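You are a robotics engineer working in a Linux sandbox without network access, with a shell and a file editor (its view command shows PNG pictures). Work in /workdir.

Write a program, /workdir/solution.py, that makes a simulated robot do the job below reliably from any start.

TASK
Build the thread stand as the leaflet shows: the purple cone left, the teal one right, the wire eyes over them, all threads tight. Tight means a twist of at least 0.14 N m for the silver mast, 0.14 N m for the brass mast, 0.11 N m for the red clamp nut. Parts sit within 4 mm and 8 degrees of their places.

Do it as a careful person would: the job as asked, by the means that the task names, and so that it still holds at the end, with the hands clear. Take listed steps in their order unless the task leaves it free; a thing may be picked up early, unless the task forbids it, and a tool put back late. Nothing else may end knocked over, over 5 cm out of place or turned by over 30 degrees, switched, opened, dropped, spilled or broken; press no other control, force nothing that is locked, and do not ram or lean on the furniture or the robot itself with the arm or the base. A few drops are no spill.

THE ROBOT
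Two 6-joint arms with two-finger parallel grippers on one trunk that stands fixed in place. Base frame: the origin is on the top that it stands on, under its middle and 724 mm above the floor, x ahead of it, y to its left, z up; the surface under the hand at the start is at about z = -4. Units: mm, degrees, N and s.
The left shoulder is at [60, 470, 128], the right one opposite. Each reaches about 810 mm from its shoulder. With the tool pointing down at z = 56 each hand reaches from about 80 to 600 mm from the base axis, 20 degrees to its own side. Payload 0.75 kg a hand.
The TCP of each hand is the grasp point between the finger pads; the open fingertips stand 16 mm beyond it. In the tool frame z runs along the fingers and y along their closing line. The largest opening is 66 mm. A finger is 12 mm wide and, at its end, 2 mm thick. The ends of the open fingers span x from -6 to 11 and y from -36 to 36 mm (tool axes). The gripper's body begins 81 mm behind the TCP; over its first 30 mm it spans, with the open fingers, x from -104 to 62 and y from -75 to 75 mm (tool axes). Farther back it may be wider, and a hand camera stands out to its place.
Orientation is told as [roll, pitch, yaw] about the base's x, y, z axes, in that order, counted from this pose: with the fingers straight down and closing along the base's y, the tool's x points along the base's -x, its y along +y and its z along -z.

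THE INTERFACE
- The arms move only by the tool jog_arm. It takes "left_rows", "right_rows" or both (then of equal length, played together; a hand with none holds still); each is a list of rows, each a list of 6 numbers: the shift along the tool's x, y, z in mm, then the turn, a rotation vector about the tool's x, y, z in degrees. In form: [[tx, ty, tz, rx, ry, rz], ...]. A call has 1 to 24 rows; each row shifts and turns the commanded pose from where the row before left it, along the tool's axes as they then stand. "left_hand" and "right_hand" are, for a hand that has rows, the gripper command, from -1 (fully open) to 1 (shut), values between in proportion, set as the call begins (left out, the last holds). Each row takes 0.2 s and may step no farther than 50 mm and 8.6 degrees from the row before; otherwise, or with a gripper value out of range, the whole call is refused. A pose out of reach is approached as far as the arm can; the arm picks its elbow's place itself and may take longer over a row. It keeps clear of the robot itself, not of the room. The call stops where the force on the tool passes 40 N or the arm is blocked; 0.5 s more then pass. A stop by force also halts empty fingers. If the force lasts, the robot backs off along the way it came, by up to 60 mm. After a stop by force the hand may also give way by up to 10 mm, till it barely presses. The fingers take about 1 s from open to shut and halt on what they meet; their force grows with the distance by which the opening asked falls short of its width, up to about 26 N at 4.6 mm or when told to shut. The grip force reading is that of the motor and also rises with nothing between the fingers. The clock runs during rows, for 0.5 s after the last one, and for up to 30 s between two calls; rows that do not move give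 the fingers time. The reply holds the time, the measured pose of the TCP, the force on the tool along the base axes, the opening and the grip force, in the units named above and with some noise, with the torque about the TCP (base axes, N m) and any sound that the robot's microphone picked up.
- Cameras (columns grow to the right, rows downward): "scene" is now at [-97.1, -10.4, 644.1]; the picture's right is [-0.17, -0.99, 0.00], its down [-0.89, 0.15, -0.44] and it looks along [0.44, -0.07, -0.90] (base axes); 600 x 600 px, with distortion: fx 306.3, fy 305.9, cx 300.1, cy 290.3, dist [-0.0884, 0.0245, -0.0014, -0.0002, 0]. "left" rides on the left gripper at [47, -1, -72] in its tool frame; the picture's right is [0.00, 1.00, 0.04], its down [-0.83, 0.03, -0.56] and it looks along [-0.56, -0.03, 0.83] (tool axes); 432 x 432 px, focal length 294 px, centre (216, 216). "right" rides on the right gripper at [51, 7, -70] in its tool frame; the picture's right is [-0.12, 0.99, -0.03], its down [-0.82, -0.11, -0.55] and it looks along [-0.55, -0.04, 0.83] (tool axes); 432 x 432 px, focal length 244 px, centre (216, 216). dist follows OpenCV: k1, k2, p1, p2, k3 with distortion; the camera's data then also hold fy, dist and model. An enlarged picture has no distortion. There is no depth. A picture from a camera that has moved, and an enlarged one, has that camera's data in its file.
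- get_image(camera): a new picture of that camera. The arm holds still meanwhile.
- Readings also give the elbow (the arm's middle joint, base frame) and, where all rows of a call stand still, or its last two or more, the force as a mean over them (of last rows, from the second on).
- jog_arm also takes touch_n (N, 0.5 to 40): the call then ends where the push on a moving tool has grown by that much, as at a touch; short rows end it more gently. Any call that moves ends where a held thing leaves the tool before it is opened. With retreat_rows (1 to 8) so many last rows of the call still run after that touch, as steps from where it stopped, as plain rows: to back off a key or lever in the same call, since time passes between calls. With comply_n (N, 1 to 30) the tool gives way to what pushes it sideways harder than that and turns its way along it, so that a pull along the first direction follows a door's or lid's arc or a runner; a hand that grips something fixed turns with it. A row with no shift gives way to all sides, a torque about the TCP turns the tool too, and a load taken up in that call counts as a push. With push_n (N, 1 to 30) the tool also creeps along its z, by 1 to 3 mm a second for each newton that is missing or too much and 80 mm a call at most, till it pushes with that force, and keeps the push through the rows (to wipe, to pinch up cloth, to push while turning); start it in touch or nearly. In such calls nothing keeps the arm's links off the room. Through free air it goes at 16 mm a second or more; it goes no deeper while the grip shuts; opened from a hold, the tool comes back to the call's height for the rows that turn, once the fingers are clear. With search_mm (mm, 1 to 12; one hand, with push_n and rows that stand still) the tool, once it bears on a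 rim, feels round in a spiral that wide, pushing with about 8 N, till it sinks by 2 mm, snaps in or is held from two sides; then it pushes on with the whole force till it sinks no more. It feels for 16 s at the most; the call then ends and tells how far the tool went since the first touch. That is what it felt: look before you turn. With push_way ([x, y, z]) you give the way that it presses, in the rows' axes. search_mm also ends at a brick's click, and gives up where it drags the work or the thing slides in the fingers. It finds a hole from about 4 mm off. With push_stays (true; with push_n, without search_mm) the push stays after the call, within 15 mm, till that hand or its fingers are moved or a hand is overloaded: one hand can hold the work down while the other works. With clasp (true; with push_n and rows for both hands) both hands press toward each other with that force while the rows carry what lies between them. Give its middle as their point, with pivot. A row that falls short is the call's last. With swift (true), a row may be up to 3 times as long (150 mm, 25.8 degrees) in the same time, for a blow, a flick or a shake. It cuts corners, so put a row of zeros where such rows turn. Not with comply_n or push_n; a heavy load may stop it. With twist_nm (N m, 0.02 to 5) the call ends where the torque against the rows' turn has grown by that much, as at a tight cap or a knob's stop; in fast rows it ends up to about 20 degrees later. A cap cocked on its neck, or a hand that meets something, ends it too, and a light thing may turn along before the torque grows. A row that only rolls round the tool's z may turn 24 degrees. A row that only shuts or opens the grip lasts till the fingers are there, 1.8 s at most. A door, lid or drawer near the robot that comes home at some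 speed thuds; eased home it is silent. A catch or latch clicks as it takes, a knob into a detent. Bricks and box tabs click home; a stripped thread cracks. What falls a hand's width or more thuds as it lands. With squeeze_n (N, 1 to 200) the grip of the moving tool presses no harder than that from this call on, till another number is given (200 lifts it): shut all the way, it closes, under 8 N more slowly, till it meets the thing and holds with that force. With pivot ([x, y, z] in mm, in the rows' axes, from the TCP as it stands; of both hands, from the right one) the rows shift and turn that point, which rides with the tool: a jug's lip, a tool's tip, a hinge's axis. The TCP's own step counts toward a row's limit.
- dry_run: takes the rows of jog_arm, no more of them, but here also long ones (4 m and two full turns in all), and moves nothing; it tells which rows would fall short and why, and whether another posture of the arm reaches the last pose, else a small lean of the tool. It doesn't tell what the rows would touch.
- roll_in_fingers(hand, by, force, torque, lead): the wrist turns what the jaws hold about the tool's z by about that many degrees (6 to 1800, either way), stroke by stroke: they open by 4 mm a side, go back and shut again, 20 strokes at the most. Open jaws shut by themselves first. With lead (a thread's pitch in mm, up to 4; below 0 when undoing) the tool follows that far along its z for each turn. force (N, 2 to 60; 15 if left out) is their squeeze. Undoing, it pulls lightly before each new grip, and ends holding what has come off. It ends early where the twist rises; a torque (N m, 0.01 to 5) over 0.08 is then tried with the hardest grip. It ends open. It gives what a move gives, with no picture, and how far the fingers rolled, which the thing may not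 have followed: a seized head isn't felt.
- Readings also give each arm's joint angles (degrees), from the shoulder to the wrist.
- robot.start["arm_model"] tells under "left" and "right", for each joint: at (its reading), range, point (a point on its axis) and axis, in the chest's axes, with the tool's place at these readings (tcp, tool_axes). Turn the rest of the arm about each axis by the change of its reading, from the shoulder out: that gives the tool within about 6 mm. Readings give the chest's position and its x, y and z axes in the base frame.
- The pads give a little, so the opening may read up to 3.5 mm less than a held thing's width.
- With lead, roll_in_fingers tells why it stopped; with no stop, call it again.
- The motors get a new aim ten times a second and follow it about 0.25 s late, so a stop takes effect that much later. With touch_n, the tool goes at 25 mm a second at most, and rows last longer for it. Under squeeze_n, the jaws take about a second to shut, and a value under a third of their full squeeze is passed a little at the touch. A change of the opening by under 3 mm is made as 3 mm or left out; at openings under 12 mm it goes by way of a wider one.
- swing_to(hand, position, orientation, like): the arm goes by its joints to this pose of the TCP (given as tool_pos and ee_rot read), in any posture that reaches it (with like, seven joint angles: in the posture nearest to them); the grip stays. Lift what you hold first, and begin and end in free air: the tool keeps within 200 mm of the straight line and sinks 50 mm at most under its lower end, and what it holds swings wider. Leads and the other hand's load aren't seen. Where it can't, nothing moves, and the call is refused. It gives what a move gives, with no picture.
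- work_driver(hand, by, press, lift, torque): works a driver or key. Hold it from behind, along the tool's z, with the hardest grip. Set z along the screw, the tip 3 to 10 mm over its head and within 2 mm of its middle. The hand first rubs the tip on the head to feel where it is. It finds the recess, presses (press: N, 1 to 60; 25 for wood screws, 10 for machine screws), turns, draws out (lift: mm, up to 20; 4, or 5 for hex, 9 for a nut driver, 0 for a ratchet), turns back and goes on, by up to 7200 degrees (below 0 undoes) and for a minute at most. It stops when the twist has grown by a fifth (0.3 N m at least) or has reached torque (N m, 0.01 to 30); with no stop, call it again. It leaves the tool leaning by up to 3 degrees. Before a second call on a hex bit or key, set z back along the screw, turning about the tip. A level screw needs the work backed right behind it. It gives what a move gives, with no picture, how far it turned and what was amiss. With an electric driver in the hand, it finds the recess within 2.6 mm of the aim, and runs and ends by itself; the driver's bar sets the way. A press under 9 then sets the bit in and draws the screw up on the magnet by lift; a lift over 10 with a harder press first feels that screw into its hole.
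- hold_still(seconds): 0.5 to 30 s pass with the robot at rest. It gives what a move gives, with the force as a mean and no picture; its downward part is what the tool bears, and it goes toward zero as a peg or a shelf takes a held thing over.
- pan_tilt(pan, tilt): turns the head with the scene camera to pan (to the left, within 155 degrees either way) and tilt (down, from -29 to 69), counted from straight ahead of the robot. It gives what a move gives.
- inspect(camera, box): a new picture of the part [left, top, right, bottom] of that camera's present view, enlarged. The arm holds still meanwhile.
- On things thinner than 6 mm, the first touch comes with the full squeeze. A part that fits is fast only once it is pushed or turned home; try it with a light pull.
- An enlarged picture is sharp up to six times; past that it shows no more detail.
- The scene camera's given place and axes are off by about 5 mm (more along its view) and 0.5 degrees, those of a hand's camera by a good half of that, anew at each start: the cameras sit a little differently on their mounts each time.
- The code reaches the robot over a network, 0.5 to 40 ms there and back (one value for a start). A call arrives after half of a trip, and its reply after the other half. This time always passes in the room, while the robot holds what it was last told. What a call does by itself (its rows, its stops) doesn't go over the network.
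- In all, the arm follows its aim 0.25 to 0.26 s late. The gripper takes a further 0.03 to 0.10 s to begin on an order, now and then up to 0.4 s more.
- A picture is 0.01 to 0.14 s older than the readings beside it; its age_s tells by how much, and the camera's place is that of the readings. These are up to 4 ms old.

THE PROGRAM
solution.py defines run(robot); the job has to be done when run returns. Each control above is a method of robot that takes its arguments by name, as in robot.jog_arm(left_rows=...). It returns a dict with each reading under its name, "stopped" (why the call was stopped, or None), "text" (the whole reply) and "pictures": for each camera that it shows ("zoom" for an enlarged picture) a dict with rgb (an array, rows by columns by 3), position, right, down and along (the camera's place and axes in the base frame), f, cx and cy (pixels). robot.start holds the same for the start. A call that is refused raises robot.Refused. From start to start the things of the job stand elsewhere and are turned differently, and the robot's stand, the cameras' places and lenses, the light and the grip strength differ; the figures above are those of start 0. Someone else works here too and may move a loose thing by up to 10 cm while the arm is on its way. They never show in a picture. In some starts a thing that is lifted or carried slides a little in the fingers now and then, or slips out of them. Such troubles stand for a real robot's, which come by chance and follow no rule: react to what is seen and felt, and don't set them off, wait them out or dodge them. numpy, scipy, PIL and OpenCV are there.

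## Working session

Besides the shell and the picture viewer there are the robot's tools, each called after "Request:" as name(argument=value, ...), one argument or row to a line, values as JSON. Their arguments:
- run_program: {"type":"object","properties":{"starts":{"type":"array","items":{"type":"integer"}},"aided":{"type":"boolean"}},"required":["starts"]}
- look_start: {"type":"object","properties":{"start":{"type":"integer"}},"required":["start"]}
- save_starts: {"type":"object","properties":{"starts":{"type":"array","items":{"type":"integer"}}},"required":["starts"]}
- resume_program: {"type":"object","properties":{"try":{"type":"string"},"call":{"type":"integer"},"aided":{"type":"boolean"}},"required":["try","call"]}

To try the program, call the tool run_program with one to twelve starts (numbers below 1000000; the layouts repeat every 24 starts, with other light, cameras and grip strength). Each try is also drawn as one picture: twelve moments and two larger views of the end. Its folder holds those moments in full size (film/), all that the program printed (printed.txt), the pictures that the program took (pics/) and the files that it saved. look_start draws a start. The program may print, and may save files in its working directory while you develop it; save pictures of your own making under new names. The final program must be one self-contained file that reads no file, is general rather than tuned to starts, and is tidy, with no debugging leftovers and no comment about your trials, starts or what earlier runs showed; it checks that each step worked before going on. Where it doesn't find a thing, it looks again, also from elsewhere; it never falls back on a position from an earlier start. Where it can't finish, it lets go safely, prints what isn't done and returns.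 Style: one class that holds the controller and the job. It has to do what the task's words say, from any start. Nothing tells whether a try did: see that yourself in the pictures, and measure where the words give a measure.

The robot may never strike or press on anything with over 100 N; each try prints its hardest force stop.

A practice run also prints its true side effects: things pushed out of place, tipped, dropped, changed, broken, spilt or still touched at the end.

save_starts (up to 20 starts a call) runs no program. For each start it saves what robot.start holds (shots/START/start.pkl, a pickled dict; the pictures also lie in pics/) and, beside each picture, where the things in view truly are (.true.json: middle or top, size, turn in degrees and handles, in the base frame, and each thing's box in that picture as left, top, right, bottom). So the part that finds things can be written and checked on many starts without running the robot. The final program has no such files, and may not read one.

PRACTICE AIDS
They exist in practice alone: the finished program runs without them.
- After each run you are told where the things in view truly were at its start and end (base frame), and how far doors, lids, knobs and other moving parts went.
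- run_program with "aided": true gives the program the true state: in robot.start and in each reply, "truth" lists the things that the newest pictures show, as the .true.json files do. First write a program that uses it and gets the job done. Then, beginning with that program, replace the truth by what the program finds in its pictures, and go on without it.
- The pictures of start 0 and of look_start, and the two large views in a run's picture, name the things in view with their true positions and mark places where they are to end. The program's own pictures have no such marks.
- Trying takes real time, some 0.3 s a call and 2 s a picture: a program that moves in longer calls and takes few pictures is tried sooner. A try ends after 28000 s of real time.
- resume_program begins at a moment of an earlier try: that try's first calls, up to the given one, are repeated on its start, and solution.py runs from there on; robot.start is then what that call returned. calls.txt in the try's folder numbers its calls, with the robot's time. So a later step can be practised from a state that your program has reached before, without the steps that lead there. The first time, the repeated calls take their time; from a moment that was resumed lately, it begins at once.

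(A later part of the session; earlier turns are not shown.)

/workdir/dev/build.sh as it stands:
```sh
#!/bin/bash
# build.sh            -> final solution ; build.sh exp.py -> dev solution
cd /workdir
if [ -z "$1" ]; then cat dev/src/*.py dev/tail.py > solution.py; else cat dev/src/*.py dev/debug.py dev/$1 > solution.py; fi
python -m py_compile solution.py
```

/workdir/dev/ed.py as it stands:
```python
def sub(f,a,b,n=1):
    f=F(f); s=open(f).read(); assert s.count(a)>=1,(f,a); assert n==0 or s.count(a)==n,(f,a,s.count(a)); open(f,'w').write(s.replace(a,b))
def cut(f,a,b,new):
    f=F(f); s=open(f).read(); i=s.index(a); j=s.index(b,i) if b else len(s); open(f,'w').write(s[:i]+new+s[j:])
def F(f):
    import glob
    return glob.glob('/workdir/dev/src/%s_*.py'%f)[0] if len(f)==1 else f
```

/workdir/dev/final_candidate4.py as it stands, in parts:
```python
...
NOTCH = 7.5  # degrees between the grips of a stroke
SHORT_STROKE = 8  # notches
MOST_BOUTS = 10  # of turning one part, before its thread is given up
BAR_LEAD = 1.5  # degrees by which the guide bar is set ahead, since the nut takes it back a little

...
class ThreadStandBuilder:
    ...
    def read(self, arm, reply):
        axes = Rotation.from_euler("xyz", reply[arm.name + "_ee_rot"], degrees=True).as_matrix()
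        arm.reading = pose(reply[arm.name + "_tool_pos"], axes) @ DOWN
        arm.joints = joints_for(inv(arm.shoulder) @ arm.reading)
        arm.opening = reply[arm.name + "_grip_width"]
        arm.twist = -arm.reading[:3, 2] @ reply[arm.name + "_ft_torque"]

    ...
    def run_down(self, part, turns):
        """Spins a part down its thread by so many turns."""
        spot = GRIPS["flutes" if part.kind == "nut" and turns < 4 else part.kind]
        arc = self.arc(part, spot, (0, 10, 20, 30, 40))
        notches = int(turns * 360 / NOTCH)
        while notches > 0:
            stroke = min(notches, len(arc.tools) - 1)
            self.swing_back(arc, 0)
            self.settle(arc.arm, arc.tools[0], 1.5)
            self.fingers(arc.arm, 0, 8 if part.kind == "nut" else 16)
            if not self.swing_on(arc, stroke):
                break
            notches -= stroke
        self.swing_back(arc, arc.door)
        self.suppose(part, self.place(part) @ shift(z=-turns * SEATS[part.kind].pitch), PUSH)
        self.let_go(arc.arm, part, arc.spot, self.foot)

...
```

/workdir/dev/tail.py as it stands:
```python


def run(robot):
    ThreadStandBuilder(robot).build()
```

View /tmp/strip.png

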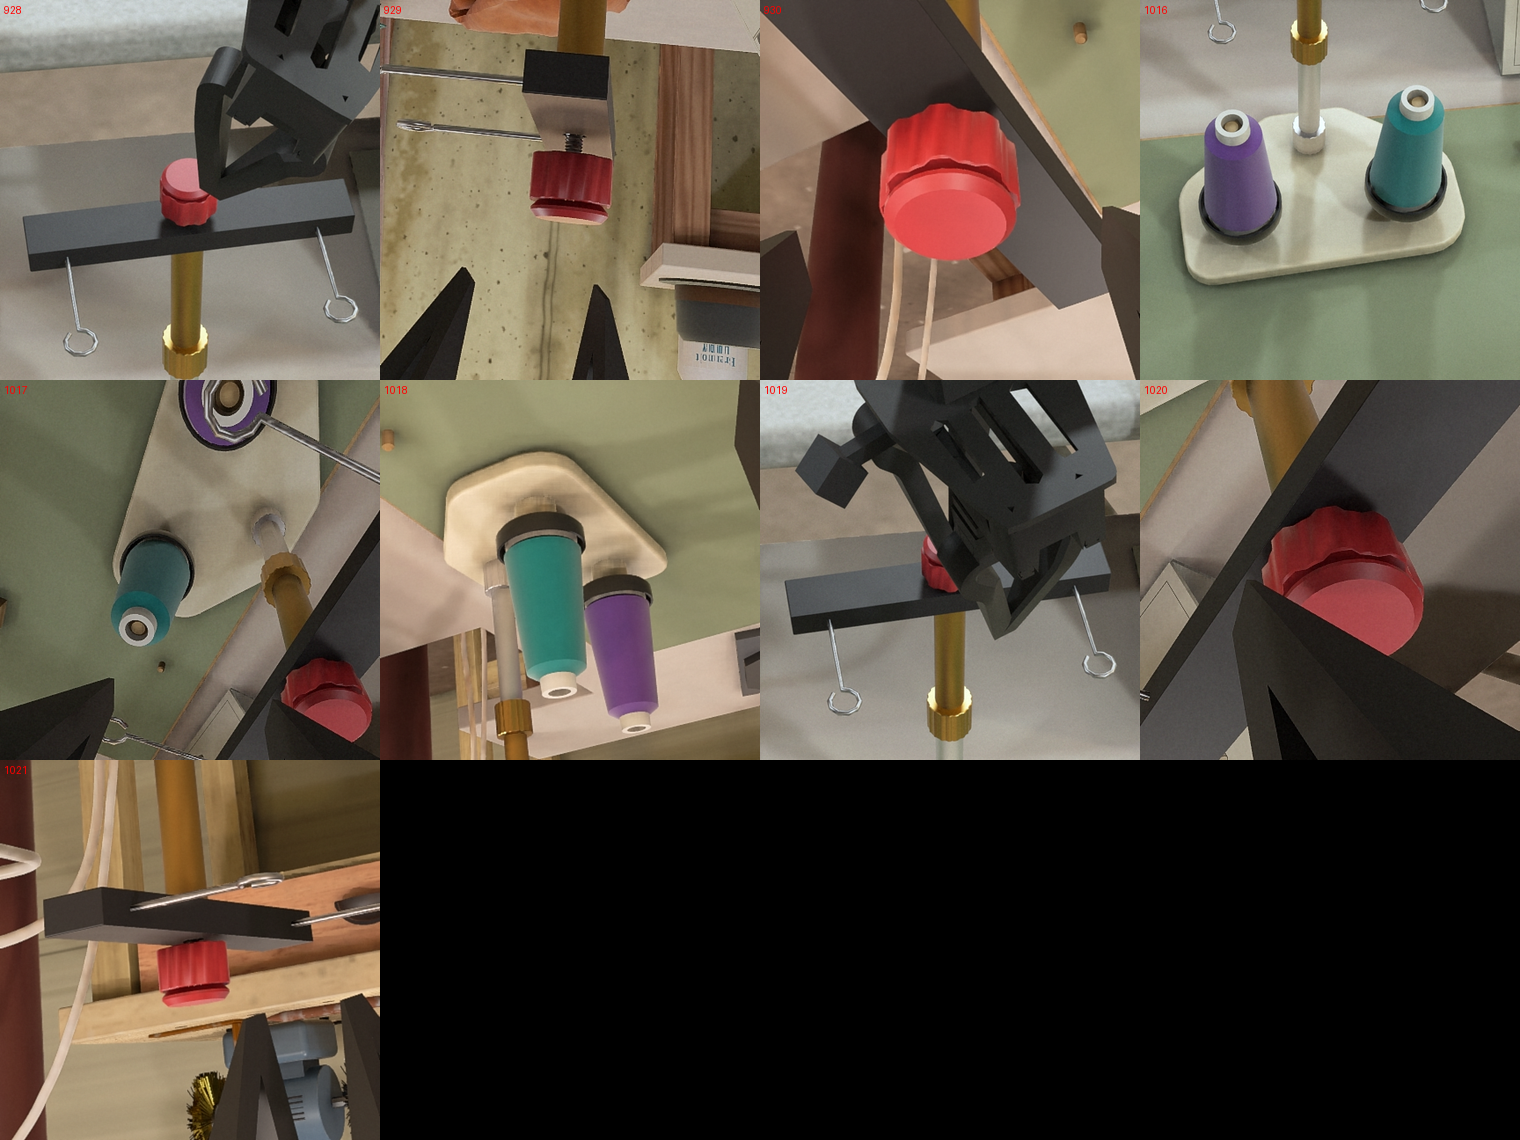

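```bash
cd /workdir && python - <<'E'
import glob
for r in ['runs/052_start135']+sorted(glob.glob('runs/06[567]_start*')):
    L=[l.split() for l in open(r+'/calls.txt') if l[0].isdigit()]
    T=[float(l[1]) for l in L]; K=[l[3] for l in L]
    out=[];i=0
    while i<len(L):
        j=i
        while j<len(L) and K[j]=='jog_arm': j+=1
        if j>i and T[j-1]-T[i]>32: out.append((i,j,round(T[j-1]-T[i])))
        i=j+1
    print(r[-3:],[(i,t) for i,j,t in out])
    if r.endswith('135'):
        i,j,_=max(out,key=lambda o:o[2]); print([round(T[k]-T[k-1],1) for k in range(i,j)])
E
grep -n "def gape" -A3 solution.py
```

```text
135 [(129, 57), (181, 74), (349, 81), (395, 84), (1069, 286), (1270, 36)]
[1.3, 1.0, 1.5, 1.0, 0.9, 1.0, 1.1, 3.6, 2.3, 3.2, 3.1, 2.4, 3.5, 3.3, 1.0, 0.9, 1.0, 2.3, 3.2, 3.2, 2.1, 3.4, 3.3, 1.0, 2.3, 3.2, 3.1, 2.4, 3.4, 3.3, 1.0, 0.9, 1.0, 0.9, 2.4, 3.1, 3.2, 1.3, 3.4, 3.3, 1.0, 2.5, 3.2, 3.2, 1.3, 3.4, 3.3, 1.2, 0.9, 1.0, 0.9, 1.0, 0.9, 2.6, 3.1, 3.2, 1.5, 3.4, 3.4, 1.0, 0.9, 1.0, 0.9, 1.0, 0.9, 3.0, 3.1, 3.2, 1.7, 3.4, 3.3, 1.0, 0.9, 1.0, 0.9, 1.0, 1.0, 0.9, 0.9, 1.0, 0.9, 1.0, 0.9, 1.0, 2.5, 3.2, 3.1, 1.4, 3.3, 3.4, 0.9, 1.0, 0.9, 1.0, 0.9, 1.0, 0.9, 2.8, 3.1, 3.2, 1.8, 3.3, 3.5, 0.9, 2.6, 3.1, 3.2, 2.2, 3.3, 3.4, 0.9, 0.9, 1.0, 0.9, 1.0, 1.0, 1.0, 2.7, 3.2, 3.1, 1.4, 3.3, 3.4, 0.9, 1.0, 0.9, 2.6, 3.1, 3.2, 1.5, 3.4, 3.4, 3.6, 3.2, 3.1, 1.8, 3.5, 1.2, 1.5]
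140 [(218, 46), (257, 66), (401, 97), (464, 55), (1096, 281)]
141 [(114, 53), (161, 78), (302, 42), (338, 72), (950, 115)]
142 [(136, 46), (177, 65), (300, 90), (350, 69), (977, 309)]
143 [(135, 68), (191, 77), (333, 122), (405, 72), (1047, 311)]
144 [(141, 59), (190, 75), (345, 110), (403, 66), (1021, 293)]
145 [(136, 48), (180, 79), (350, 94), (412, 83), (1043, 395), (1289, 39)]
146 [(146, 58), (196, 84), (335, 101), (394, 90), (1076, 235)]
147 [(134, 48), (177, 61), (300, 63), (340, 77), (857, 344)]
148 [(126, 46), (167, 80), (322, 94), (388, 70), (964, 299)]
149 [(129, 54), (175, 60), (325, 49), (365, 56), (944, 253)]
150 [(128, 61), (188, 73), (318, 101), (384, 64), (972, 283), (1159, 35)]
151 [(132, 62), (190, 61), (315, 54), (362, 69), (945, 251)]
153 [(140, 57), (185, 56), (299, 128), (376, 74), (1176, 288), (1349, 36)]
155 [(153, 46), (191, 75), (333, 53), (379, 74), (1029, 282), (1196, 34)]
156 [(121, 48), (166, 48), (270, 96), (330, 80), (960, 312), (1175, 32)]
157 [(141, 44), (177, 69), (314, 87), (366, 71), (1031, 252), (1163, 39)]
176 [(126, 55), (172, 71), (301, 95), (354, 63), (889, 167), (983, 122)]
178 [(125, 43), (162, 72), (285, 53), (330, 69), (862, 221)]
442:def gape(spot):
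443-    """The opening with which the fingers pass over a part."""
444-    return min(spot.width + 18, OPEN)
445-
```

```bash
cd /workdir && cp -r dev/src dev/src_v5 && python - <<'E'
exec(open('dev/ed.py').read())
sub('a','MOST_BOUTS = 10  # of turning one part, before its thread is given up\n',
 'MOST_TURNS = 3  # in one bout, since the stand may creep between two looks\nMOST_BOUTS = 12  # of turning one part, before its thread is given up\n')
sub('e','''        """Spins a part down its thread by so many turns."""
''','''        """Spins a part down its thread by so many turns, or by one bout's share of them."""
''')
sub('e','''        notches = int(turns * 360 / NOTCH)
''','''        turns /= np.ceil(turns / MOST_TURNS)
        notches = int(turns * 360 / NOTCH)
''')
E
dev/build.sh && diff dev/final_candidate4.py solution.py; awk 'length>100' solution.py | wc -l; cp solution.py dev/final_candidate5.py
```

```text
333c333,334
< MOST_BOUTS = 10  # of turning one part, before its thread is given up
---
> MOST_TURNS = 3  # in one bout, since the stand may creep between two looks
> MOST_BOUTS = 12  # of turning one part, before its thread is given up
1525c1526
<         """Spins a part down its thread by so many turns."""
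---
>         """Spins a part down its thread by so many turns, or by one bout's share of them."""
1527a1529
>         turns /= np.ceil(turns / MOST_TURNS)
0
```

Request:
run_program(
  starts=[158,159,160,185,162,163],
)

```text
start 158: the simulator could not run this start; take another

start 159: the simulator could not run this start; take another

start 160: the simulator could not run this start; take another

start 185: the simulator could not run this start; take another

start 162: the simulator could not run this start; take another

start 163: the simulator could not run this start; take another
```

```bash
cd /workdir; df -h /workdir /tmp; free -g; du -sh runs; ls -d runs/068* 2>/dev/null; for d in runs/068*; do ls $d | tr '\n' ' '; tail -2 $d/calls.txt; cat $d/printed.txt; done 2>&1 | head -40; uptime
```

```text
Filesystem      Size  Used Avail Use% Mounted on
/dev/vda        252G   22G   60G  27% /
/dev/vda        252G   22G   60G  27% /
               total        used        free      shared  buff/cache   available
Mem:               3           0           3           0           0           3
Swap:              0           0           0
20G	runs
runs/068_start158
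runs/068_start159
runs/068_start160
runs/068_start162
runs/068_start163
runs/068_start185
pics printed.txt solution.py tail: cannot open 'runs/068_start158/calls.txt' for reading: No such file or directory
pics printed.txt solution.py tail: cannot open 'runs/068_start159/calls.txt' for reading: No such file or directory
pics printed.txt solution.py tail: cannot open 'runs/068_start160/calls.txt' for reading: No such file or directory
pics printed.txt solution.py tail: cannot open 'runs/068_start162/calls.txt' for reading: No such file or directory
pics printed.txt solution.py tail: cannot open 'runs/068_start163/calls.txt' for reading: No such file or directory
pics printed.txt solution.py tail: cannot open 'runs/068_start185/calls.txt' for reading: No such file or directory
 19:47:12 up 1 day, 11:59,  0 users,  load average: 0.04, 0.60, 0.52
```

```bash
cd /workdir && for d in runs/068*; do echo $d $(ls $d/pics | wc -l) $(ls -t $d/pics | head -1) $(stat -c %y $d/pics/$(ls -t $d/pics | head -1)); done; df -i /workdir; du -sh runs/0[3-6]* | sort -h | tail -3
```

```text
runs/068_start158 210 000_left.json 1970-01-01 00:00:00.000000000 +0000
runs/068_start159 176 000_left.json 1970-01-01 00:00:00.000000000 +0000
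runs/068_start160 210 000_left.json 1970-01-01 00:00:00.000000000 +0000
runs/068_start162 186 000_left.json 1970-01-01 00:00:00.000000000 +0000
runs/068_start163 180 000_left.json 1970-01-01 00:00:00.000000000 +0000
runs/068_start185 180 000_left.json 1970-01-01 00:00:00.000000000 +0000
Filesystem       Inodes  IUsed    IFree IUse% Mounted on
/dev/vda       16777216 146261 16630955    1% /
256M	runs/038_start112
275M	runs/045_start128
579M	runs/040_start105
```

Request:
run_program(
  starts=[182,183,184,209,186,187],
)

```text
start 182: the program ran to its end; ended at 1366 s after 1301 calls; force stops 0; side effects: none; picture: runs/069_start182/film.png
truly, at the start (base frame, mm): thread guide bar middle [151.0, -106.0, 13.0], turned 105.0 degrees; wooden spindle middle [114.0, 75.0, 68.0], turned -101.0 degrees; cone saucer middle [59.0, 185.0, 14.0], turned -22.0 degrees; purple serger cone middle [341.0, -287.0, 58.0], turned -105.0 degrees; wooden spindle middle [190.0, -266.0, 68.0], turned -101.0 degrees; cone saucer middle [265.0, -299.0, 14.0], turned -10.0 degrees; teal serger cone middle [228.0, 166.0, 58.0], turned -71.0 degrees; silver mast middle [315.0, 81.0, 66.0], turned -113.0 degrees; brass mast middle [356.0, -209.0, 67.0], turned -103.0 degrees; red clamp nut middle [149.0, -278.0, 16.0], turned 30.0 degrees; thread stand foot middle [282.0, -67.0, 24.0], turned -77.0 degrees; thread stand parts board middle [237.0, -77.0, 11.0], turned -77.0 degrees; leaflet middle [556.0, -374.0, 128.0], turned -77.0 degrees; iron middle [721.0, 52.0, 225.0], turned -77.0 degrees
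truly, at the end (base frame, mm): thread guide bar middle [291.0, -65.0, 231.0], turned -77.0 degrees; wooden spindle middle [244.0, -15.0, 83.0], turned -87.0 degrees; cone saucer middle [243.0, -15.0, 49.0], turned -81.0 degrees; purple serger cone middle [244.0, -15.0, 97.0], turned -45.0 degrees; wooden spindle middle [269.0, -129.0, 83.0], turned -62.0 degrees; cone saucer middle [269.0, -129.0, 49.0], turned -46.0 degrees; teal serger cone middle [270.0, -129.0, 97.0], turned -94.0 degrees; silver mast middle [318.0, -58.0, 82.0], turned 25.0 degrees; brass mast middle [318.0, -58.0, 188.0], turned 97.0 degrees; red clamp nut middle [318.0, -58.0, 246.0], turned 146.0 degrees; leaflet middle [556.0, -374.0, 128.0], turned -77.0 degrees; thread stand parts board middle [237.0, -76.0, 11.0], turned -77.0 degrees; thread stand foot middle [283.0, -66.0, 24.0], turned -77.0 degrees; orange t-shirt middle [404.0, -722.0, 21.0], its own corners (two of the hem, then the upper outer ends) [[423.0, -726.0, -4.0], [377.0, -676.0, -3.0], [348.0, -645.0, 1.0], [484.0, -778.0, -4.0]], the middle of its top edge [378.0, -610.0, -3.0], 24% lying open
truly, parts that move: iron heat dial turns from 0 (shut) to 270 (open) degrees: 0 at the start, 0 to 0 on the way, 0 at the end

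start 183: the program ran to its end; ended at 1509 s after 1437 calls; force stops 0; side effects: none; picture: runs/069_start183/film.png
truly, at the start (base frame, mm): thread guide bar middle [194.0, -80.0, 9.0], turned -83.0 degrees; wooden spindle middle [182.0, 93.0, 63.0], turned -34.0 degrees; cone saucer middle [374.0, 166.0, 10.0], turned 118.0 degrees; purple serger cone middle [357.0, -356.0, 54.0], turned -156.0 degrees; wooden spindle middle [207.0, -252.0, 63.0], turned -86.0 degrees; cone saucer middle [265.0, -364.0, 10.0], turned -15.0 degrees; teal serger cone middle [198.0, 217.0, 54.0], turned -108.0 degrees; silver mast middle [378.0, -220.0, 62.0], turned 127.0 degrees; brass mast middle [367.0, 99.0, 63.0], turned 56.0 degrees; red clamp nut middle [135.0, -227.0, 4.0], turned -88.0 degrees; thread stand foot middle [327.0, -70.0, 21.0], turned -86.0 degrees; thread stand parts board middle [281.0, -73.0, 7.0], turned -86.0 degrees; leaflet middle [560.0, -381.0, 124.0], turned -85.0 degrees
truly, at the end (base frame, mm): thread guide bar middle [334.0, -70.0, 224.0], turned -86.0 degrees; cone saucer middle [297.0, -15.0, 45.0], turned -174.0 degrees; purple serger cone middle [296.0, -15.0, 93.0], turned -85.0 degrees; cone saucer middle [305.0, -129.0, 45.0], turned 106.0 degrees; teal serger cone middle [305.0, -131.0, 93.0], turned -163.0 degrees; silver mast middle [363.0, -67.0, 77.0], turned -103.0 degrees; brass mast middle [363.0, -67.0, 182.0], turned 157.0 degrees; red clamp nut middle [363.0, -67.0, 239.0], turned 162.0 degrees; leaflet middle [560.0, -381.0, 124.0], turned -85.0 degrees; thread stand foot middle [327.0, -70.0, 21.0], turned -86.0 degrees; thread stand parts board middle [281.0, -73.0, 7.0], turned -86.0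 degrees; orange t-shirt middle [352.0, -736.0, 18.0], its own corners (two of the hem, then the upper outer ends) [[370.0, -742.0, -7.0], [332.0, -687.0, -7.0], [308.0, -652.0, -3.0], [423.0, -803.0, -7.0]], the middle of its top edge [343.0, -622.0, -7.0], 24% lying open
truly, parts that move: iron heat dial turns from 0 (shut) to 270 (open) degrees: 0 at the start, 0 to 0 on the way, 0 at the end
Mishap: the saucer is not where it was.
Mishap: the teal cone has left the fingers.

start 184: the program ran to its end; ended at 1608 s after 1511 calls; force stops 0; side effects: none; picture: runs/069_start184/film.png
truly, at the start (base frame, mm): thread guide bar middle [142.0, -56.0, 13.0], turned 96.0 degrees; wooden spindle middle [101.0, 112.0, 65.0], turned 19.0 degrees; cone saucer middle [19.0, 194.0, 9.0], turned 175.0 degrees; purple serger cone middle [187.0, 296.0, 45.0], turned 122.0 degrees; wooden spindle middle [182.0, -211.0, 65.0], turned -42.0 degrees; cone saucer middle [192.0, -380.0, 3.0], turned 29.0 degrees; teal serger cone middle [339.0, -278.0, 57.0], turned 112.0 degrees; silver mast middle [280.0, 110.0, 64.0], turned 150.0 degrees; brass mast middle [316.0, -188.0, 65.0], turned -4.0 degrees; red clamp nut middle [99.0, 75.0, 16.0], turned 143.0 degrees; leaflet middle [520.0, -347.0, 129.0], turned -80.0 degrees; thread stand foot middle [256.0, -29.0, 24.0], turned -80.0 degrees; thread stand parts board middle [213.0, -37.0, 11.0], turned -80.0 degrees; orange t-shirt middle [354.0, -689.0, 22.0], its own corners (two of the hem, then the upper outer ends) [[372.0, -693.0, -2.0], [329.0, -642.0, -2.0], [301.0, -610.0, 2.0], [432.0, -748.0, -3.0]], the middle of its top edge [332.0, -576.0, -2.0], 24% lying open
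truly, at the end (base frame, mm): thread guide bar middle [266.0, -24.0, 221.0], turned -77.0 degrees; wooden spindle middle [221.0, 24.0, 80.0], turned 21.0 degrees; cone saucer middle [221.0, 24.0, 47.0], turned -81.0 degrees; purple serger cone middle [221.0, 24.0, 94.0], turned 106.0 degrees; wooden spindle middle [244.0, -85.0, 80.0], turned -16.0 degrees; cone saucer middle [244.0, -85.0, 47.0], turned -177.0 degrees; teal serger cone middle [245.0, -85.0, 94.0], turned 175.0 degrees; silver mast middle [291.0, -18.0, 79.0], turned -46.0 degrees; brass mast middle [291.0, -18.0, 180.0], turned 179.0 degrees; red clamp nut middle [291.0, -18.0, 235.0], turned -149.0 degrees; leaflet middle [520.0, -347.0, 129.0], turned -80.0 degrees; orange t-shirt middle [354.0, -689.0, 22.0], its own corners (two of the hem, then the upper outer ends) [[372.0, -693.0, -2.0], [329.0, -642.0, -2.0], [301.0, -610.0, 2.0], [432.0, -748.0, -3.0]], the middle of its top edge [332.0, -576.0, -2.0], 24% lying open; thread stand parts board middle [213.0, -37.0, 11.0], turned -80.0 degrees; thread stand foot middle [257.0, -26.0, 24.0], turned -78.0 degrees
truly, parts that move: iron heat dial turns from 0 (shut) to 270 (open) degrees: 0 at the start, 0 to 0 on the way, 0 at the end

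start 209: the program ran to its end; ended at 1450 s after 1308 calls; force stops 0; side effects: none; picture: runs/069_start209/film.png
truly, at the start (base frame, mm): thread guide bar middle [141.0, -49.0, 11.0], turned 99.0 degrees; wooden spindle middle [92.0, 136.0, 67.0], turned 135.0 degrees; cone saucer middle [263.0, 277.0, 12.0], turned -134.0 degrees; purple serger cone middle [197.0, 261.0, 58.0], turned -97.0 degrees; wooden spindle middle [175.0, -209.0, 67.0], turned 40.0 degrees; cone saucer middle [290.0, -370.0, 0.0], turned 61.0 degrees; teal serger cone middle [295.0, -197.0, 58.0], turned 10.0 degrees; silver mast middle [269.0, 159.0, 65.0], turned 83.0 degrees; brass mast middle [336.0, -173.0, 66.0], turned -2.0 degrees; red clamp nut middle [142.0, -188.0, 15.0], turned -171.0 degrees; thread stand foot middle [265.0, -4.0, 23.0], turned -76.0 degrees; thread stand parts board middle [220.0, -15.0, 9.0], turned -76.0 degrees; iron middle [701.0, 121.0, 228.0], turned -76.0 degrees; leaflet middle [551.0, -323.0, 126.0], turned -76.0 degrees
truly, at the end (base frame, mm): thread guide bar middle [277.0, 0.0, 232.0], turned -75.0 degrees; cone saucer middle [227.0, 49.0, 48.0], turned -73.0 degrees; purple serger cone middle [227.0, 48.0, 97.0], turned -115.0 degrees; wooden spindle middle [256.0, -67.0, 83.0], turned 83.0 degrees; cone saucer middle [256.0, -66.0, 48.0], turned 34.0 degrees; teal serger cone middle [256.0, -67.0, 97.0], turned 53.0 degrees; silver mast middle [304.0, 8.0, 81.0], turned 69.0 degrees; brass mast middle [304.0, 8.0, 189.0], turned -131.0 degrees; red clamp nut middle [304.0, 8.0, 247.0], turned 104.0 degrees; leaflet middle [551.0, -323.0, 126.0], turned -76.0 degrees; orange t-shirt middle [398.0,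 -658.0, 19.0], its own corners (two of the hem, then the upper outer ends) [[417.0, -661.0, -5.0], [370.0, -612.0, -5.0], [341.0, -582.0, -1.0], [479.0, -712.0, -6.0]], the middle of its top edge [370.0, -546.0, -5.0], 24% lying open
truly, parts that move: iron heat dial turns from 0 (shut) to 270 (open) degrees: 0 at the start, 0 to 0 on the way, 0 at the end

start 186: the program ran to its end; ended at 1721 s after 1663 calls; force stops 0; side effects: none; picture: runs/069_start186/film.png
truly, at the start (base frame, mm): thread guide bar middle [126.0, 27.0, 11.0], turned -85.0 degrees; wooden spindle middle [123.0, 131.0, 63.0], turned 36.0 degrees; cone saucer middle [145.0, 274.0, 12.0], turned 160.0 degrees; purple serger cone middle [263.0, 345.0, 43.0], turned -92.0 degrees; wooden spindle middle [170.0, -173.0, 63.0], turned 101.0 degrees; cone saucer middle [221.0, -263.0, 12.0], turned -31.0 degrees; teal serger cone middle [270.0, -145.0, 54.0], turned -150.0 degrees; silver mast middle [333.0, -149.0, 62.0], turned 179.0 degrees; brass mast middle [300.0, 150.0, 63.0], turned 40.0 degrees; red clamp nut middle [277.0, -312.0, 3.0], turned 86.0 degrees; thread stand foot middle [271.0, 11.0, 22.0], turned -82.0 degrees; thread stand parts board middle [228.0, 5.0, 9.0], turned -82.0 degrees; leaflet middle [533.0, -353.0, 127.0], turned -81.0 degrees; iron heat dial middle [722.0, 83.0, 230.0], turned to 0.0 degrees (shut 0.0, open 270.0); iron middle [720.0, 97.0, 227.0], turned -82.0 degrees
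truly, at the end (base frame, mm): thread guide bar middle [282.0, 18.0, 218.0], turned -77.0 degrees; cone saucer middle [237.0, 65.0, 45.0], turned 138.0 degrees; purple serger cone middle [237.0, 66.0, 91.0], turned -139.0 degrees; wooden spindle middle [260.0, -44.0, 78.0], turned 137.0 degrees; cone saucer middle [260.0, -44.0, 45.0], turned -54.0 degrees; teal serger cone middle [259.0, -44.0, 91.0], turned -109.0 degrees; silver mast middle [307.0, 23.0, 77.0], turned -69.0 degrees; brass mast middle [307.0, 23.0, 178.0], turned 161.0 degrees; red clamp nut middle [307.0, 23.0, 233.0], turned -42.0 degrees; leaflet middle [533.0, -353.0, 127.0], turned -81.0 degrees; orange t-shirt middle [347.0, -651.0, 20.0], its own corners (two of the hem, then the upper outer ends) [[366.0, -656.0, -5.0], [324.0, -603.0, -4.0], [297.0, -571.0, 0.0], [423.0, -713.0, -5.0]], the middle of its top edge [330.0, -538.0, -4.0], 24% lying open
truly, parts that move: iron heat dial turns from 0 (shut) to 270 (open) degrees: 0 at the start, 0 to 0 on the way, 0 at the end
Mishap: the saucer is not where it was.

start 187: the program ran to its end; ended at 1551 s after 1438 calls; force stops 0; side effects: none; picture: runs/069_start187/film.png
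truly, at the start (base frame, mm): thread guide bar middle [165.0, -17.0, 10.0], turned 93.0 degrees; wooden spindle middle [143.0, 145.0, 64.0], turned -108.0 degrees; cone saucer middle [277.0, 305.0, 8.0], turned -159.0 degrees; purple serger cone middle [240.0, 221.0, 55.0], turned 126.0 degrees; wooden spindle middle [160.0, -199.0, 64.0], turned -146.0 degrees; cone saucer middle [238.0, -354.0, 7.0], turned -61.0 degrees; teal serger cone middle [334.0, -274.0, 55.0], turned -134.0 degrees; silver mast middle [315.0, 153.0, 63.0], turned -81.0 degrees; brass mast middle [324.0, -193.0, 64.0], turned -152.0 degrees; red clamp nut middle [98.0, -132.0, 8.0], turned -156.0 degrees; thread stand foot middle [283.0, -21.0, 22.0], turned -87.0 degrees; leaflet middle [501.0, -370.0, 126.0], turned -87.0 degrees; thread stand parts board middle [237.0, -23.0, 8.0], turned -87.0 degrees; iron heat dial middle [737.0, 6.0, 232.0], turned to 0.0 degrees (shut 0.0, open 270.0); iron middle [736.0, 21.0, 229.0], turned -87.0 degrees; cream pillowcase middle [752.0, -383.0, 156.0], its own corners [[625.0, -206.0, 153.0], [626.0, -213.0, 155.0], [624.0, -211.0, 157.0], [632.0, -207.0, 157.0]], 28% lying open
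truly, at the end (base frame, mm): thread guide bar middle [291.0, -20.0, 225.0], turned -85.0 degrees; wooden spindle middle [253.0, 36.0, 80.0], turned -119.0 degrees; cone saucer middle [253.0, 37.0, 46.0], turned 20.0 degrees; purple serger cone middle [253.0, 36.0, 94.0], turned 99.0 degrees; wooden spindle middle [260.0, -79.0, 80.0], turned -125.0 degrees; cone saucer middle [261.0, -79.0, 46.0], turned -137.0 degrees; teal serger cone middle [260.0, -79.0, 94.0], turned -86.0 degrees; silver mast middle [319.0, -18.0, 78.0], turned -47.0 degrees; brass mast middle [319.0, -18.0, 183.0], turned -81.0 degrees; red clamp nut middle [319.0, -18.0, 240.0], turned 87.0 degrees; leaflet middle [501.0, -370.0, 126.0], turned -87.0 degrees; orange t-shirt middle [292.0, -687.0, 19.0], its own corners (two of the hem, then the upper outer ends) [[310.0, -694.0, -6.0], [273.0, -637.0, -6.0], [250.0, -602.0, -2.0], [362.0, -756.0, -6.0]], the middle of its top edge [286.0, -572.0, -6.0], 24% lying open
truly, parts that move: iron heat dial turns from 0 (shut) to 270 (open) degrees: 0 at the start, 0 to 0 on the way, 0 at the end
Mishap: the saucer is not where it was.
```

Request:
run_program(
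  starts=[200,164,166,168,171,174],
)

```text
start 200: the program ran to its end; ended at 1675 s after 1583 calls; force stops 0; side effects: none; picture: runs/070_start200/film.png
truly, at the start (base frame, mm): thread guide bar middle [157.0, 7.0, 9.0], turned 96.0 degrees; wooden spindle middle [112.0, 168.0, 63.0], turned -78.0 degrees; cone saucer middle [188.0, 355.0, 5.0], turned 92.0 degrees; purple serger cone middle [171.0, 235.0, 54.0], turned 137.0 degrees; wooden spindle middle [187.0, -170.0, 63.0], turned -117.0 degrees; cone saucer middle [240.0, -312.0, 8.0], turned -168.0 degrees; teal serger cone middle [371.0, -242.0, 54.0], turned 79.0 degrees; silver mast middle [295.0, 164.0, 62.0], turned -49.0 degrees; brass mast middle [365.0, -120.0, 63.0], turned 122.0 degrees; red clamp nut middle [285.0, -208.0, 12.0], turned 70.0 degrees; thread stand foot middle [278.0, 27.0, 21.0], turned -78.0 degrees; thread stand parts board middle [234.0, 18.0, 7.0], turned -78.0 degrees; leaflet middle [563.0, -284.0, 124.0], turned -79.0 degrees; iron heat dial middle [721.0, 130.0, 232.0], turned to 0.0 degrees (shut 0.0, open 270.0); iron middle [718.0, 144.0, 228.0], turned -78.0 degrees
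truly, at the end (base frame, mm): thread guide bar middle [286.0, 31.0, 224.0], turned -76.0 degrees; cone saucer middle [239.0, 79.0, 45.0], turned -53.0 degrees; purple serger cone middle [239.0, 80.0, 92.0], turned 133.0 degrees; wooden spindle middle [265.0, -33.0, 79.0], turned -78.0 degrees; cone saucer middle [264.0, -33.0, 45.0], turned -50.0 degrees; teal serger cone middle [264.0, -33.0, 92.0], turned 67.0 degrees; silver mast middle [313.0, 37.0, 77.0], turned -97.0 degrees; brass mast middle [313.0, 37.0, 182.0], turned 95.0 degrees; red clamp nut middle [313.0, 37.0, 239.0], turned 170.0 degrees; orange t-shirt middle [399.0, -628.0, 18.0], its own corners (two of the hem, then the upper outer ends) [[418.0, -632.0, -7.0], [372.0, -582.0, -7.0], [343.0, -552.0, -3.0], [479.0, -685.0, -7.0]], the middle of its top edge [373.0, -516.0, -7.0], 24% lying open; leaflet middle [563.0, -284.0, 124.0], turned -79.0 degrees; thread stand foot middle [278.0, 29.0, 21.0], turned -77.0 degrees
truly, parts that move: iron heat dial turns from 0 (shut) to 270 (open) degrees: 0 at the start, 0 to 0 on the way, 0 at the end

start 164: the program ran to its end; ended at 1609 s after 1527 calls; force stops 0; side effects: none; picture: runs/070_start164/film.png
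truly, at the start (base frame, mm): thread guide bar middle [155.0, -39.0, 11.0], turned -82.0 degrees; wooden spindle middle [138.0, 135.0, 66.0], turned 30.0 degrees; cone saucer middle [105.0, 261.0, 12.0], turned -131.0 degrees; purple serger cone middle [309.0, -318.0, 56.0], turned 75.0 degrees; wooden spindle middle [175.0, -213.0, 66.0], turned 27.0 degrees; cone saucer middle [207.0, -266.0, 12.0], turned -93.0 degrees; teal serger cone middle [243.0, 180.0, 56.0], turned -112.0 degrees; silver mast middle [313.0, 119.0, 64.0], turned 149.0 degrees; brass mast middle [350.0, -152.0, 65.0], turned 177.0 degrees; red clamp nut middle [173.0, 102.0, 14.0], turned -176.0 degrees; thread stand foot middle [289.0, -25.0, 22.0], turned -84.0 degrees; thread stand parts board middle [243.0, -30.0, 9.0], turned -84.0 degrees; iron heat dial middle [740.0, 28.0, 233.0], turned to 0.0 degrees (shut 0.0, open 270.0); iron middle [738.0, 43.0, 230.0], turned -84.0 degrees; leaflet middle [542.0, -392.0, 126.0], turned -84.0 degrees
truly, at the end (base frame, mm): thread guide bar middle [299.0, -24.0, 228.0], turned -83.0 degrees; cone saucer middle [258.0, 31.0, 47.0], turned -139.0 degrees; purple serger cone middle [257.0, 31.0, 95.0], turned 77.0 degrees; cone saucer middle [271.0, -85.0, 47.0], turned -121.0 degrees; teal serger cone middle [271.0, -83.0, 95.0], turned -106.0 degrees; silver mast middle [327.0, -20.0, 80.0], turned -119.0 degrees; brass mast middle [327.0, -20.0, 186.0], turned -86.0 degrees; red clamp nut middle [327.0, -20.0, 243.0], turned 132.0 degrees; leaflet middle [542.0, -392.0, 126.0], turned -84.0 degrees; orange t-shirt middle [335.0, -690.0, 19.0], its own corners (two of the hem, then the upper outer ends) [[354.0, -695.0, -6.0], [314.0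, -641.0, -5.0], [288.0, -607.0, -1.0], [409.0, -755.0, -6.0]], the middle of its top edge [323.0, -576.0, -5.0], 24% lying open; thread stand foot middle [291.0, -24.0, 22.0], turned -84.0 degrees; thread stand parts board middle [243.0, -29.0, 9.0], turned -84.0 degrees
truly, parts that move: iron heat dial turns from 0 (shut) to 270 (open) degrees: 0 at the start, 0 to 0 on the way, 0 at the end
Mishap: the brass mast does not go on.
Mishap: the guide bar is not where it was.

start 166: the program ran to its end; ended at 1436 s after 1320 calls; force stops 0; side effects: none; picture: runs/070_start166/film.png
truly, at the start (base frame, mm): thread guide bar middle [147.0, -23.0, 16.0], turned 90.0 degrees; wooden spindle middle [117.0, 132.0, 72.0], turned -95.0 degrees; cone saucer middle [154.0, 180.0, 17.0], turned 36.0 degrees; purple serger cone middle [312.0, 269.0, 62.0], turned 43.0 degrees; wooden spindle middle [168.0, -220.0, 72.0], turned 109.0 degrees; cone saucer middle [227.0, -396.0, 5.0], turned -96.0 degrees; teal serger cone middle [355.0, -332.0, 62.0], turned 77.0 degrees; silver mast middle [296.0, 138.0, 70.0], turned 115.0 degrees; brass mast middle [331.0, -151.0, 71.0], turned 30.0 degrees; red clamp nut middle [219.0, -153.0, 20.0], turned 1.0 degrees; thread stand foot middle [277.0, -25.0, 28.0], turned -82.0 degrees; leaflet middle [530.0, -340.0, 131.0], turned -81.0 degrees; thread stand parts board middle [230.0, -31.0, 14.0], turned -82.0 degrees; iron heat dial middle [724.0, 45.0, 237.0], turned to 0.0 degrees (shut 0.0, open 270.0); iron middle [722.0, 59.0, 233.0], turned -82.0 degrees; cream pillowcase middle [776.0, -342.0, 161.0], its own corners [[634.0, -177.0, 158.0], [635.0, -184.0, 160.0], [633.0, -183.0, 162.0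], [641.0, -178.0, 163.0]], 28% lying open
truly, at the end (base frame, mm): thread guide bar middle [286.0, -26.0, 237.0], turned -83.0 degrees; cone saucer middle [242.0, 29.0, 53.0], turned 2.0 degrees; purple serger cone middle [242.0, 30.0, 102.0], turned -1.0 degrees; cone saucer middle [257.0, -88.0, 53.0], turned -166.0 degrees; teal serger cone middle [258.0, -89.0, 102.0], turned 145.0 degrees; silver mast middle [314.0, -22.0, 86.0], turned -174.0 degrees; brass mast middle [314.0, -22.0, 194.0], turned 147.0 degrees; red clamp nut middle [314.0, -22.0, 253.0], turned 150.0 degrees; leaflet middle [530.0, -340.0, 131.0], turned -81.0 degrees; orange t-shirt middle [347.0, -687.0, 24.0], its own corners (two of the hem, then the upper outer ends) [[366.0, -693.0, 0.0], [324.0, -640.0, 0.0], [297.0, -607.0, 4.0], [423.0, -750.0, -1.0]], the middle of its top edge [330.0, -574.0, 0.0], 24% lying open; thread stand foot middle [277.0, -26.0, 28.0], turned -83.0 degrees; thread stand parts board middle [230.0, -31.0, 14.0], turned -82.0 degrees
truly, parts that move: iron heat dial turns from 0 (shut) to 270 (open) degrees: 0 at the start, 0 to 0 on the way, 0 at the end

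start 168: the program ran to its end; ended at 1377 s after 1289 calls; force stops 0; side effects: none; picture: runs/070_start168/film.png
truly, at the start (base frame, mm): thread guide bar middle [148.0, -37.0, 13.0], turned 90.0 degrees; wooden spindle middle [150.0, 135.0, 67.0], turned 101.0 degrees; cone saucer middle [173.0, 233.0, 14.0], turned 70.0 degrees; purple serger cone middle [346.0, 271.0, 58.0], turned -178.0 degrees; wooden spindle middle [148.0, -208.0, 67.0], turned -121.0 degrees; cone saucer middle [189.0, -335.0, 14.0], turned 56.0 degrees; teal serger cone middle [276.0, -439.0, 15.0], turned 159.0 degrees; silver mast middle [304.0, -214.0, 65.0], turned 180.0 degrees; brass mast middle [333.0, 130.0, 66.0], turned -40.0 degrees; red clamp nut middle [151.0, -153.0, 16.0], turned 109.0 degrees; thread stand foot middle [280.0, -38.0, 24.0], turned -90.0 degrees; thread stand parts board middle [235.0, -37.0, 11.0], turned -90.0 degrees; leaflet middle [479.0, -399.0, 128.0], turned -90.0 degrees; iron heat dial middle [735.0, -36.0, 233.0], turned to 0.0 degrees (shut 0.0, open 270.0); iron middle [735.0, -21.0, 230.0], turned -90.0 degrees
truly, at the end (base frame, mm): thread guide bar middle [289.0, -40.0, 226.0], turned -88.0 degrees; cone saucer middle [255.0, 20.0, 48.0], turned 136.0 degrees; purple serger cone middle [255.0, 18.0, 96.0], turned 129.0 degrees; cone saucer middle [254.0, -95.0, 48.0], turned 4.0 degrees; teal serger cone middle [254.0, -95.0, 96.0], turned 105.0 degrees; silver mast middle [316.0, -39.0, 81.0], turned 91.0 degrees; brass mast middle [316.0, -39.0, 184.0], turned -155.0 degrees; red clamp nut middle [316.0, -39.0, 241.0], turned -7.0 degrees; leaflet middle [479.0, -399.0, 128.0], turned -90.0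 degrees; orange t-shirt middle [253.0, -702.0, 20.0], its own corners (two of the hem, then the upper outer ends) [[270.0, -712.0, -3.0], [236.0, -653.0, -3.0], [214.0, -616.0, 1.0], [318.0, -777.0, -4.0]], the middle of its top edge [255.0, -583.0, -3.0], 24% lying open; thread stand foot middle [280.0, -38.0, 24.0], turned -91.0 degrees; thread stand parts board middle [235.0, -37.0, 11.0], turned -90.0 degrees
truly, parts that move: iron heat dial turns from 0 (shut) to 270 (open) degrees: 0 at the start, 0 to 0 on the way, 0 at the end

start 171: the program ran to its end; ended at 1429 s after 1228 calls; force stops 0; side effects: none; picture: runs/070_start171/film.png
truly, at the start (base frame, mm): thread guide bar middle [126.0, -18.0, 9.0], turned 96.0 degrees; wooden spindle middle [109.0, 149.0, 63.0], turned 112.0 degrees; cone saucer middle [187.0, 152.0, 10.0], turned -102.0 degrees; purple serger cone middle [288.0, 209.0, 54.0], turned 111.0 degrees; wooden spindle middle [134.0, -197.0, 63.0], turned 145.0 degrees; cone saucer middle [189.0, -333.0, 10.0], turned 106.0 degrees; teal serger cone middle [295.0, -323.0, 54.0], turned -93.0 degrees; silver mast middle [290.0, -183.0, 62.0], turned 44.0 degrees; brass mast middle [269.0, 160.0, 63.0], turned -72.0 degrees; red clamp nut middle [209.0, -196.0, 12.0], turned -170.0 degrees; thread stand foot middle [254.0, -15.0, 20.0], turned -86.0 degrees; leaflet middle [486.0, -354.0, 124.0], turned -84.0 degrees; thread stand parts board middle [208.0, -18.0, 7.0], turned -86.0 degrees; iron heat dial middle [706.0, 23.0, 227.0], turned to 0.0 degrees (shut 0.0, open 270.0); iron middle [705.0, 38.0, 224.0], turned -86.0 degrees; cream pillowcase middle [731.0, -366.0, 154.0], its own corners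 [[600.0, -192.0, 152.0], [601.0, -199.0, 153.0], [599.0, -197.0, 155.0], [607.0, -193.0, 156.0]], 28% lying open
truly, at the end (base frame, mm): thread guide bar middle [263.0, -15.0, 224.0], turned -85.0 degrees; cone saucer middle [224.0, 41.0, 44.0], turned -153.0 degrees; purple serger cone middle [225.0, 41.0, 92.0], turned 77.0 degrees; cone saucer middle [233.0, -74.0, 44.0], turned -133.0 degrees; teal serger cone middle [232.0, -74.0, 92.0], turned -24.0 degrees; silver mast middle [290.0, -12.0, 77.0], turned -126.0 degrees; brass mast middle [290.0, -12.0, 182.0], turned 4.0 degrees; red clamp nut middle [290.0, -12.0, 239.0], turned 104.0 degrees; leaflet middle [486.0, -354.0, 124.0], turned -84.0 degrees; orange t-shirt middle [278.0, -681.0, 17.0], its own corners (two of the hem, then the upper outer ends) [[296.0, -687.0, -7.0], [258.0, -631.0, -7.0], [234.0, -597.0, -3.0], [349.0, -748.0, -8.0]], the middle of its top edge [269.0, -566.0, -7.0], 24% lying open
truly, parts that move: iron heat dial turns from 0 (shut) to 270 (open) degrees: 0 at the start, 0 to 0 on the way, 0 at the end

start 174: the program ran to its end; ended at 1457 s after 1357 calls; force stops 0; side effects: none; picture: runs/070_start174/film.png
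truly, at the start (base frame, mm): thread guide bar middle [155.0, -11.0, 13.0], turned 99.0 degrees; wooden spindle middle [111.0, 152.0, 68.0], turned -79.0 degrees; cone saucer middle [241.0, 284.0, 14.0], turned 93.0 degrees; purple serger cone middle [228.0, 167.0, 59.0], turned -168.0 degrees; wooden spindle middle [176.0, -189.0, 68.0], turned -90.0 degrees; cone saucer middle [224.0, -345.0, 9.0], turned 161.0 degrees; teal serger cone middle [328.0, -238.0, 59.0], turned -70.0 degrees; silver mast middle [344.0, -109.0, 66.0], turned 105.0 degrees; brass mast middle [297.0, 145.0, 67.0], turned -68.0 degrees; red clamp nut middle [351.0, 154.0, 10.0], turned -175.0 degrees; leaflet middle [546.0, -301.0, 128.0], turned -81.0 degrees; thread stand foot middle [274.0, 6.0, 25.0], turned -79.0 degrees; thread stand parts board middle [229.0, -2.0, 11.0], turned -79.0 degrees; iron heat dial middle [720.0, 94.0, 239.0], turned to 0.0 degrees (shut 0.0, open 270.0); iron middle [717.0, 110.0, 235.0], turned -79.0 degrees; cream pillowcase middle [788.0, -289.0, 159.0], its own corners [[638.0, -130.0, 156.0], [640.0, -137.0, 158.0], [638.0, -136.0, 159.0], [645.0, -131.0, 160.0]], 28% lying open
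truly, at the end (base frame, mm): thread guide bar middle [289.0, 6.0, 230.0], turned -82.0 degrees; cone saucer middle [247.0, 60.0, 49.0], turned 143.0 degrees; purple serger cone middle [247.0, 60.0, 97.0], turned 167.0 degrees; wooden spindle middle [261.0, -55.0, 83.0], turned -65.0 degrees; cone saucer middle [261.0, -55.0, 49.0], turned -69.0 degrees; teal serger cone middle [261.0, -55.0, 97.0], turned -23.0 degrees; silver mast middle [316.0, 10.0, 82.0], turned 152.0 degrees; brass mast middle [316.0, 10.0, 187.0], turned 9.0 degrees; red clamp nut middle [316.0, 10.0, 245.0], turned -88.0 degrees; leaflet middle [546.0, -301.0, 128.0], turned -81.0 degrees; orange t-shirt middle [374.0, -653.0, 22.0], its own corners (two of the hem, then the upper outer ends) [[393.0, -657.0, -3.0], [349.0, -606.0, -3.0], [321.0, -574.0, 1.0], [452.0, -712.0, -3.0]], the middle of its top edge [352.0, -540.0, -3.0], 24% lying open
truly, parts that move: iron heat dial turns from 0 (shut) to 270 (open) degrees: 0 at the start, 0 to 0 on the way, 0 at the end
Mishap: the clamp nut does not lie as it seemed to.
```

```bash
cd /workdir && cmp solution.py dev/final_candidate5.py && cmp solution.py runs/070_start200/solution.py && echo same && grep -l "Not done" runs/069_*/printed.txt runs/070_*/printed.txt; python - <<'E'
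from PIL import Image, ImageDraw
import glob, numpy as np
W=Image.new('RGB',(330*4,330*3))
for i,r in enumerate(sorted(glob.glob('runs/069_start*')+glob.glob('runs/070_start*'))):
    p=max(glob.glob(r+'/pics/*zoom*.png'), key=lambda s:int(s.split('/')[-1].split('_')[0]))
    I=Image.open(p).convert('RGB').resize((330,330)).rotate(180); ImageDraw.Draw(I).text((4,4),r[-3:],fill='yellow')
    W.paste(I,(330*(i%4),330*(i//4)))
W.save('/tmp/ends.png')
# foot z, saucers (give the foot's turn), bar, purple, teal, silver, brass, nut
D={182:(24,(243,-15),(269,-129),(291,-65,231,-77),(244,-15,97),(270,-129,97),(318,-58,82),(318,-58,188),(318,-58,246)),
183:(21,(297,-15),(305,-129),(334,-70,224,-86),(296,-15,93),(305,-131,93),(363,-67,77),(363,-67,182),(363,-67,239)),
184:(24,(221,24),(244,-85),(266,-24,221,-77),(221,24,94),(245,-85,94),(291,-18,79),(291,-18,180),(291,-18,235)),
209:(23,(227,49),(256,-66),(277,0,232,-75),(227,48,97),(256,-67,97),(304,8,81),(304,8,189),(304,8,247)),
186:(22,(237,65),(260,-44),(282,18,218,-77),(237,66,91),(259,-44,91),(307,23,77),(307,23,178),(307,23,233)),
187:(22,(253,37),(261,-79),(291,-20,225,-85),(253,36,94),(260,-79,94),(319,-18,78),(319,-18,183),(319,-18,240)),
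200:(21,(239,79),(264,-33),(286,31,224,-76),(239,80,92),(264,-33,92),(313,37,77),(313,37,182),(313,37,239)),
164:(22,(258,31),(271,-85),(299,-24,228,-83),(257,31,95),(271,-83,95),(327,-20,80),(327,-20,186),(327,-20,243)),
166:(28,(242,29),(257,-88),(286,-26,237,-83),(242,30,102),(258,-89,102),(314,-22,86),(314,-22,194),(314,-22,253)),
168:(24,(255,20),(254,-95),(289,-40,226,-88),(255,18,96),(254,-95,96),(316,-39,81),(316,-39,184),(316,-39,241)),
171:(20,(224,41),(233,-74),(263,-15,224,-85),(225,41,92),(232,-74,92),(290,-12,77),(290,-12,182),(290,-12,239)),
174:(25,(247,60),(261,-55),(289,6,230,-82),(247,60,97),(261,-55,97),(316,10,82),(316,10,187),(316,10,245))}
for s,(z,l,r,b,*o) in D.items():
    a=np.arctan2(r[0]-l[0],l[1]-r[1]); R=np.array([[np.cos(a),np.sin(a),0],[-np.sin(a),np.cos(a),0],[0,0,1]])
    L=[R@(np.array(p[:3])-(*o[2][:2],z)) for p in (b,*o)]; k=L[-1][2]/220
    print(s,'bar yaw %.1f'%(b[3]+90-np.degrees(a)),' '.join(str(np.round(v/k).astype(int).tolist()) for v in L))
E
```

```text
same
182 bar yaw 0.2 [-28, -1, 205] [-62, 58, 72] [-62, -58, 72] [0, 0, 57] [0, 0, 163] [0, 0, 220]
183 bar yaw -0.0 [-29, -1, 205] [-64, 57, 73] [-63, -60, 73] [0, 0, 57] [0, 0, 162] [0, 0, 220]
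184 bar yaw 1.1 [-27, -1, 205] [-62, 58, 73] [-61, -58, 73] [0, 0, 57] [0, 0, 163] [0, 0, 220]
209 bar yaw 0.8 [-28, -1, 205] [-64, 57, 73] [-64, -60, 73] [0, 0, 57] [0, 0, 163] [0, 0, 220]
186 bar yaw 1.1 [-27, 0, 204] [-62, 59, 72] [-63, -58, 72] [0, 0, 57] [0, 0, 163] [0, 0, 220]
187 bar yaw 1.1 [-28, 0, 205] [-63, 59, 73] [-64, -57, 73] [0, 0, 57] [0, 0, 162] [0, 0, 220]
200 bar yaw 1.4 [-28, 0, 205] [-63, 59, 72] [-64, -58, 72] [0, 0, 57] [0, 0, 162] [0, 0, 220]
164 bar yaw 0.6 [-28, -1, 205] [-64, 58, 73] [-62, -56, 73] [0, 0, 58] [0, 0, 163] [0, 0, 220]
166 bar yaw -0.3 [-28, 0, 204] [-63, 59, 72] [-63, -58, 72] [0, 0, 57] [0, 0, 162] [0, 0, 220]
168 bar yaw 2.5 [-27, -1, 205] [-62, 57, 73] [-62, -57, 73] [0, 0, 58] [0, 0, 162] [0, 0, 220]
171 bar yaw 0.5 [-27, -1, 205] [-61, 58, 72] [-63, -58, 72] [0, 0, 57] [0, 0, 163] [0, 0, 220]
174 bar yaw 1.1 [-27, -1, 205] [-62, 58, 72] [-62, -58, 72] [0, 0, 57] [0, 0, 162] [0, 0, 220]
```

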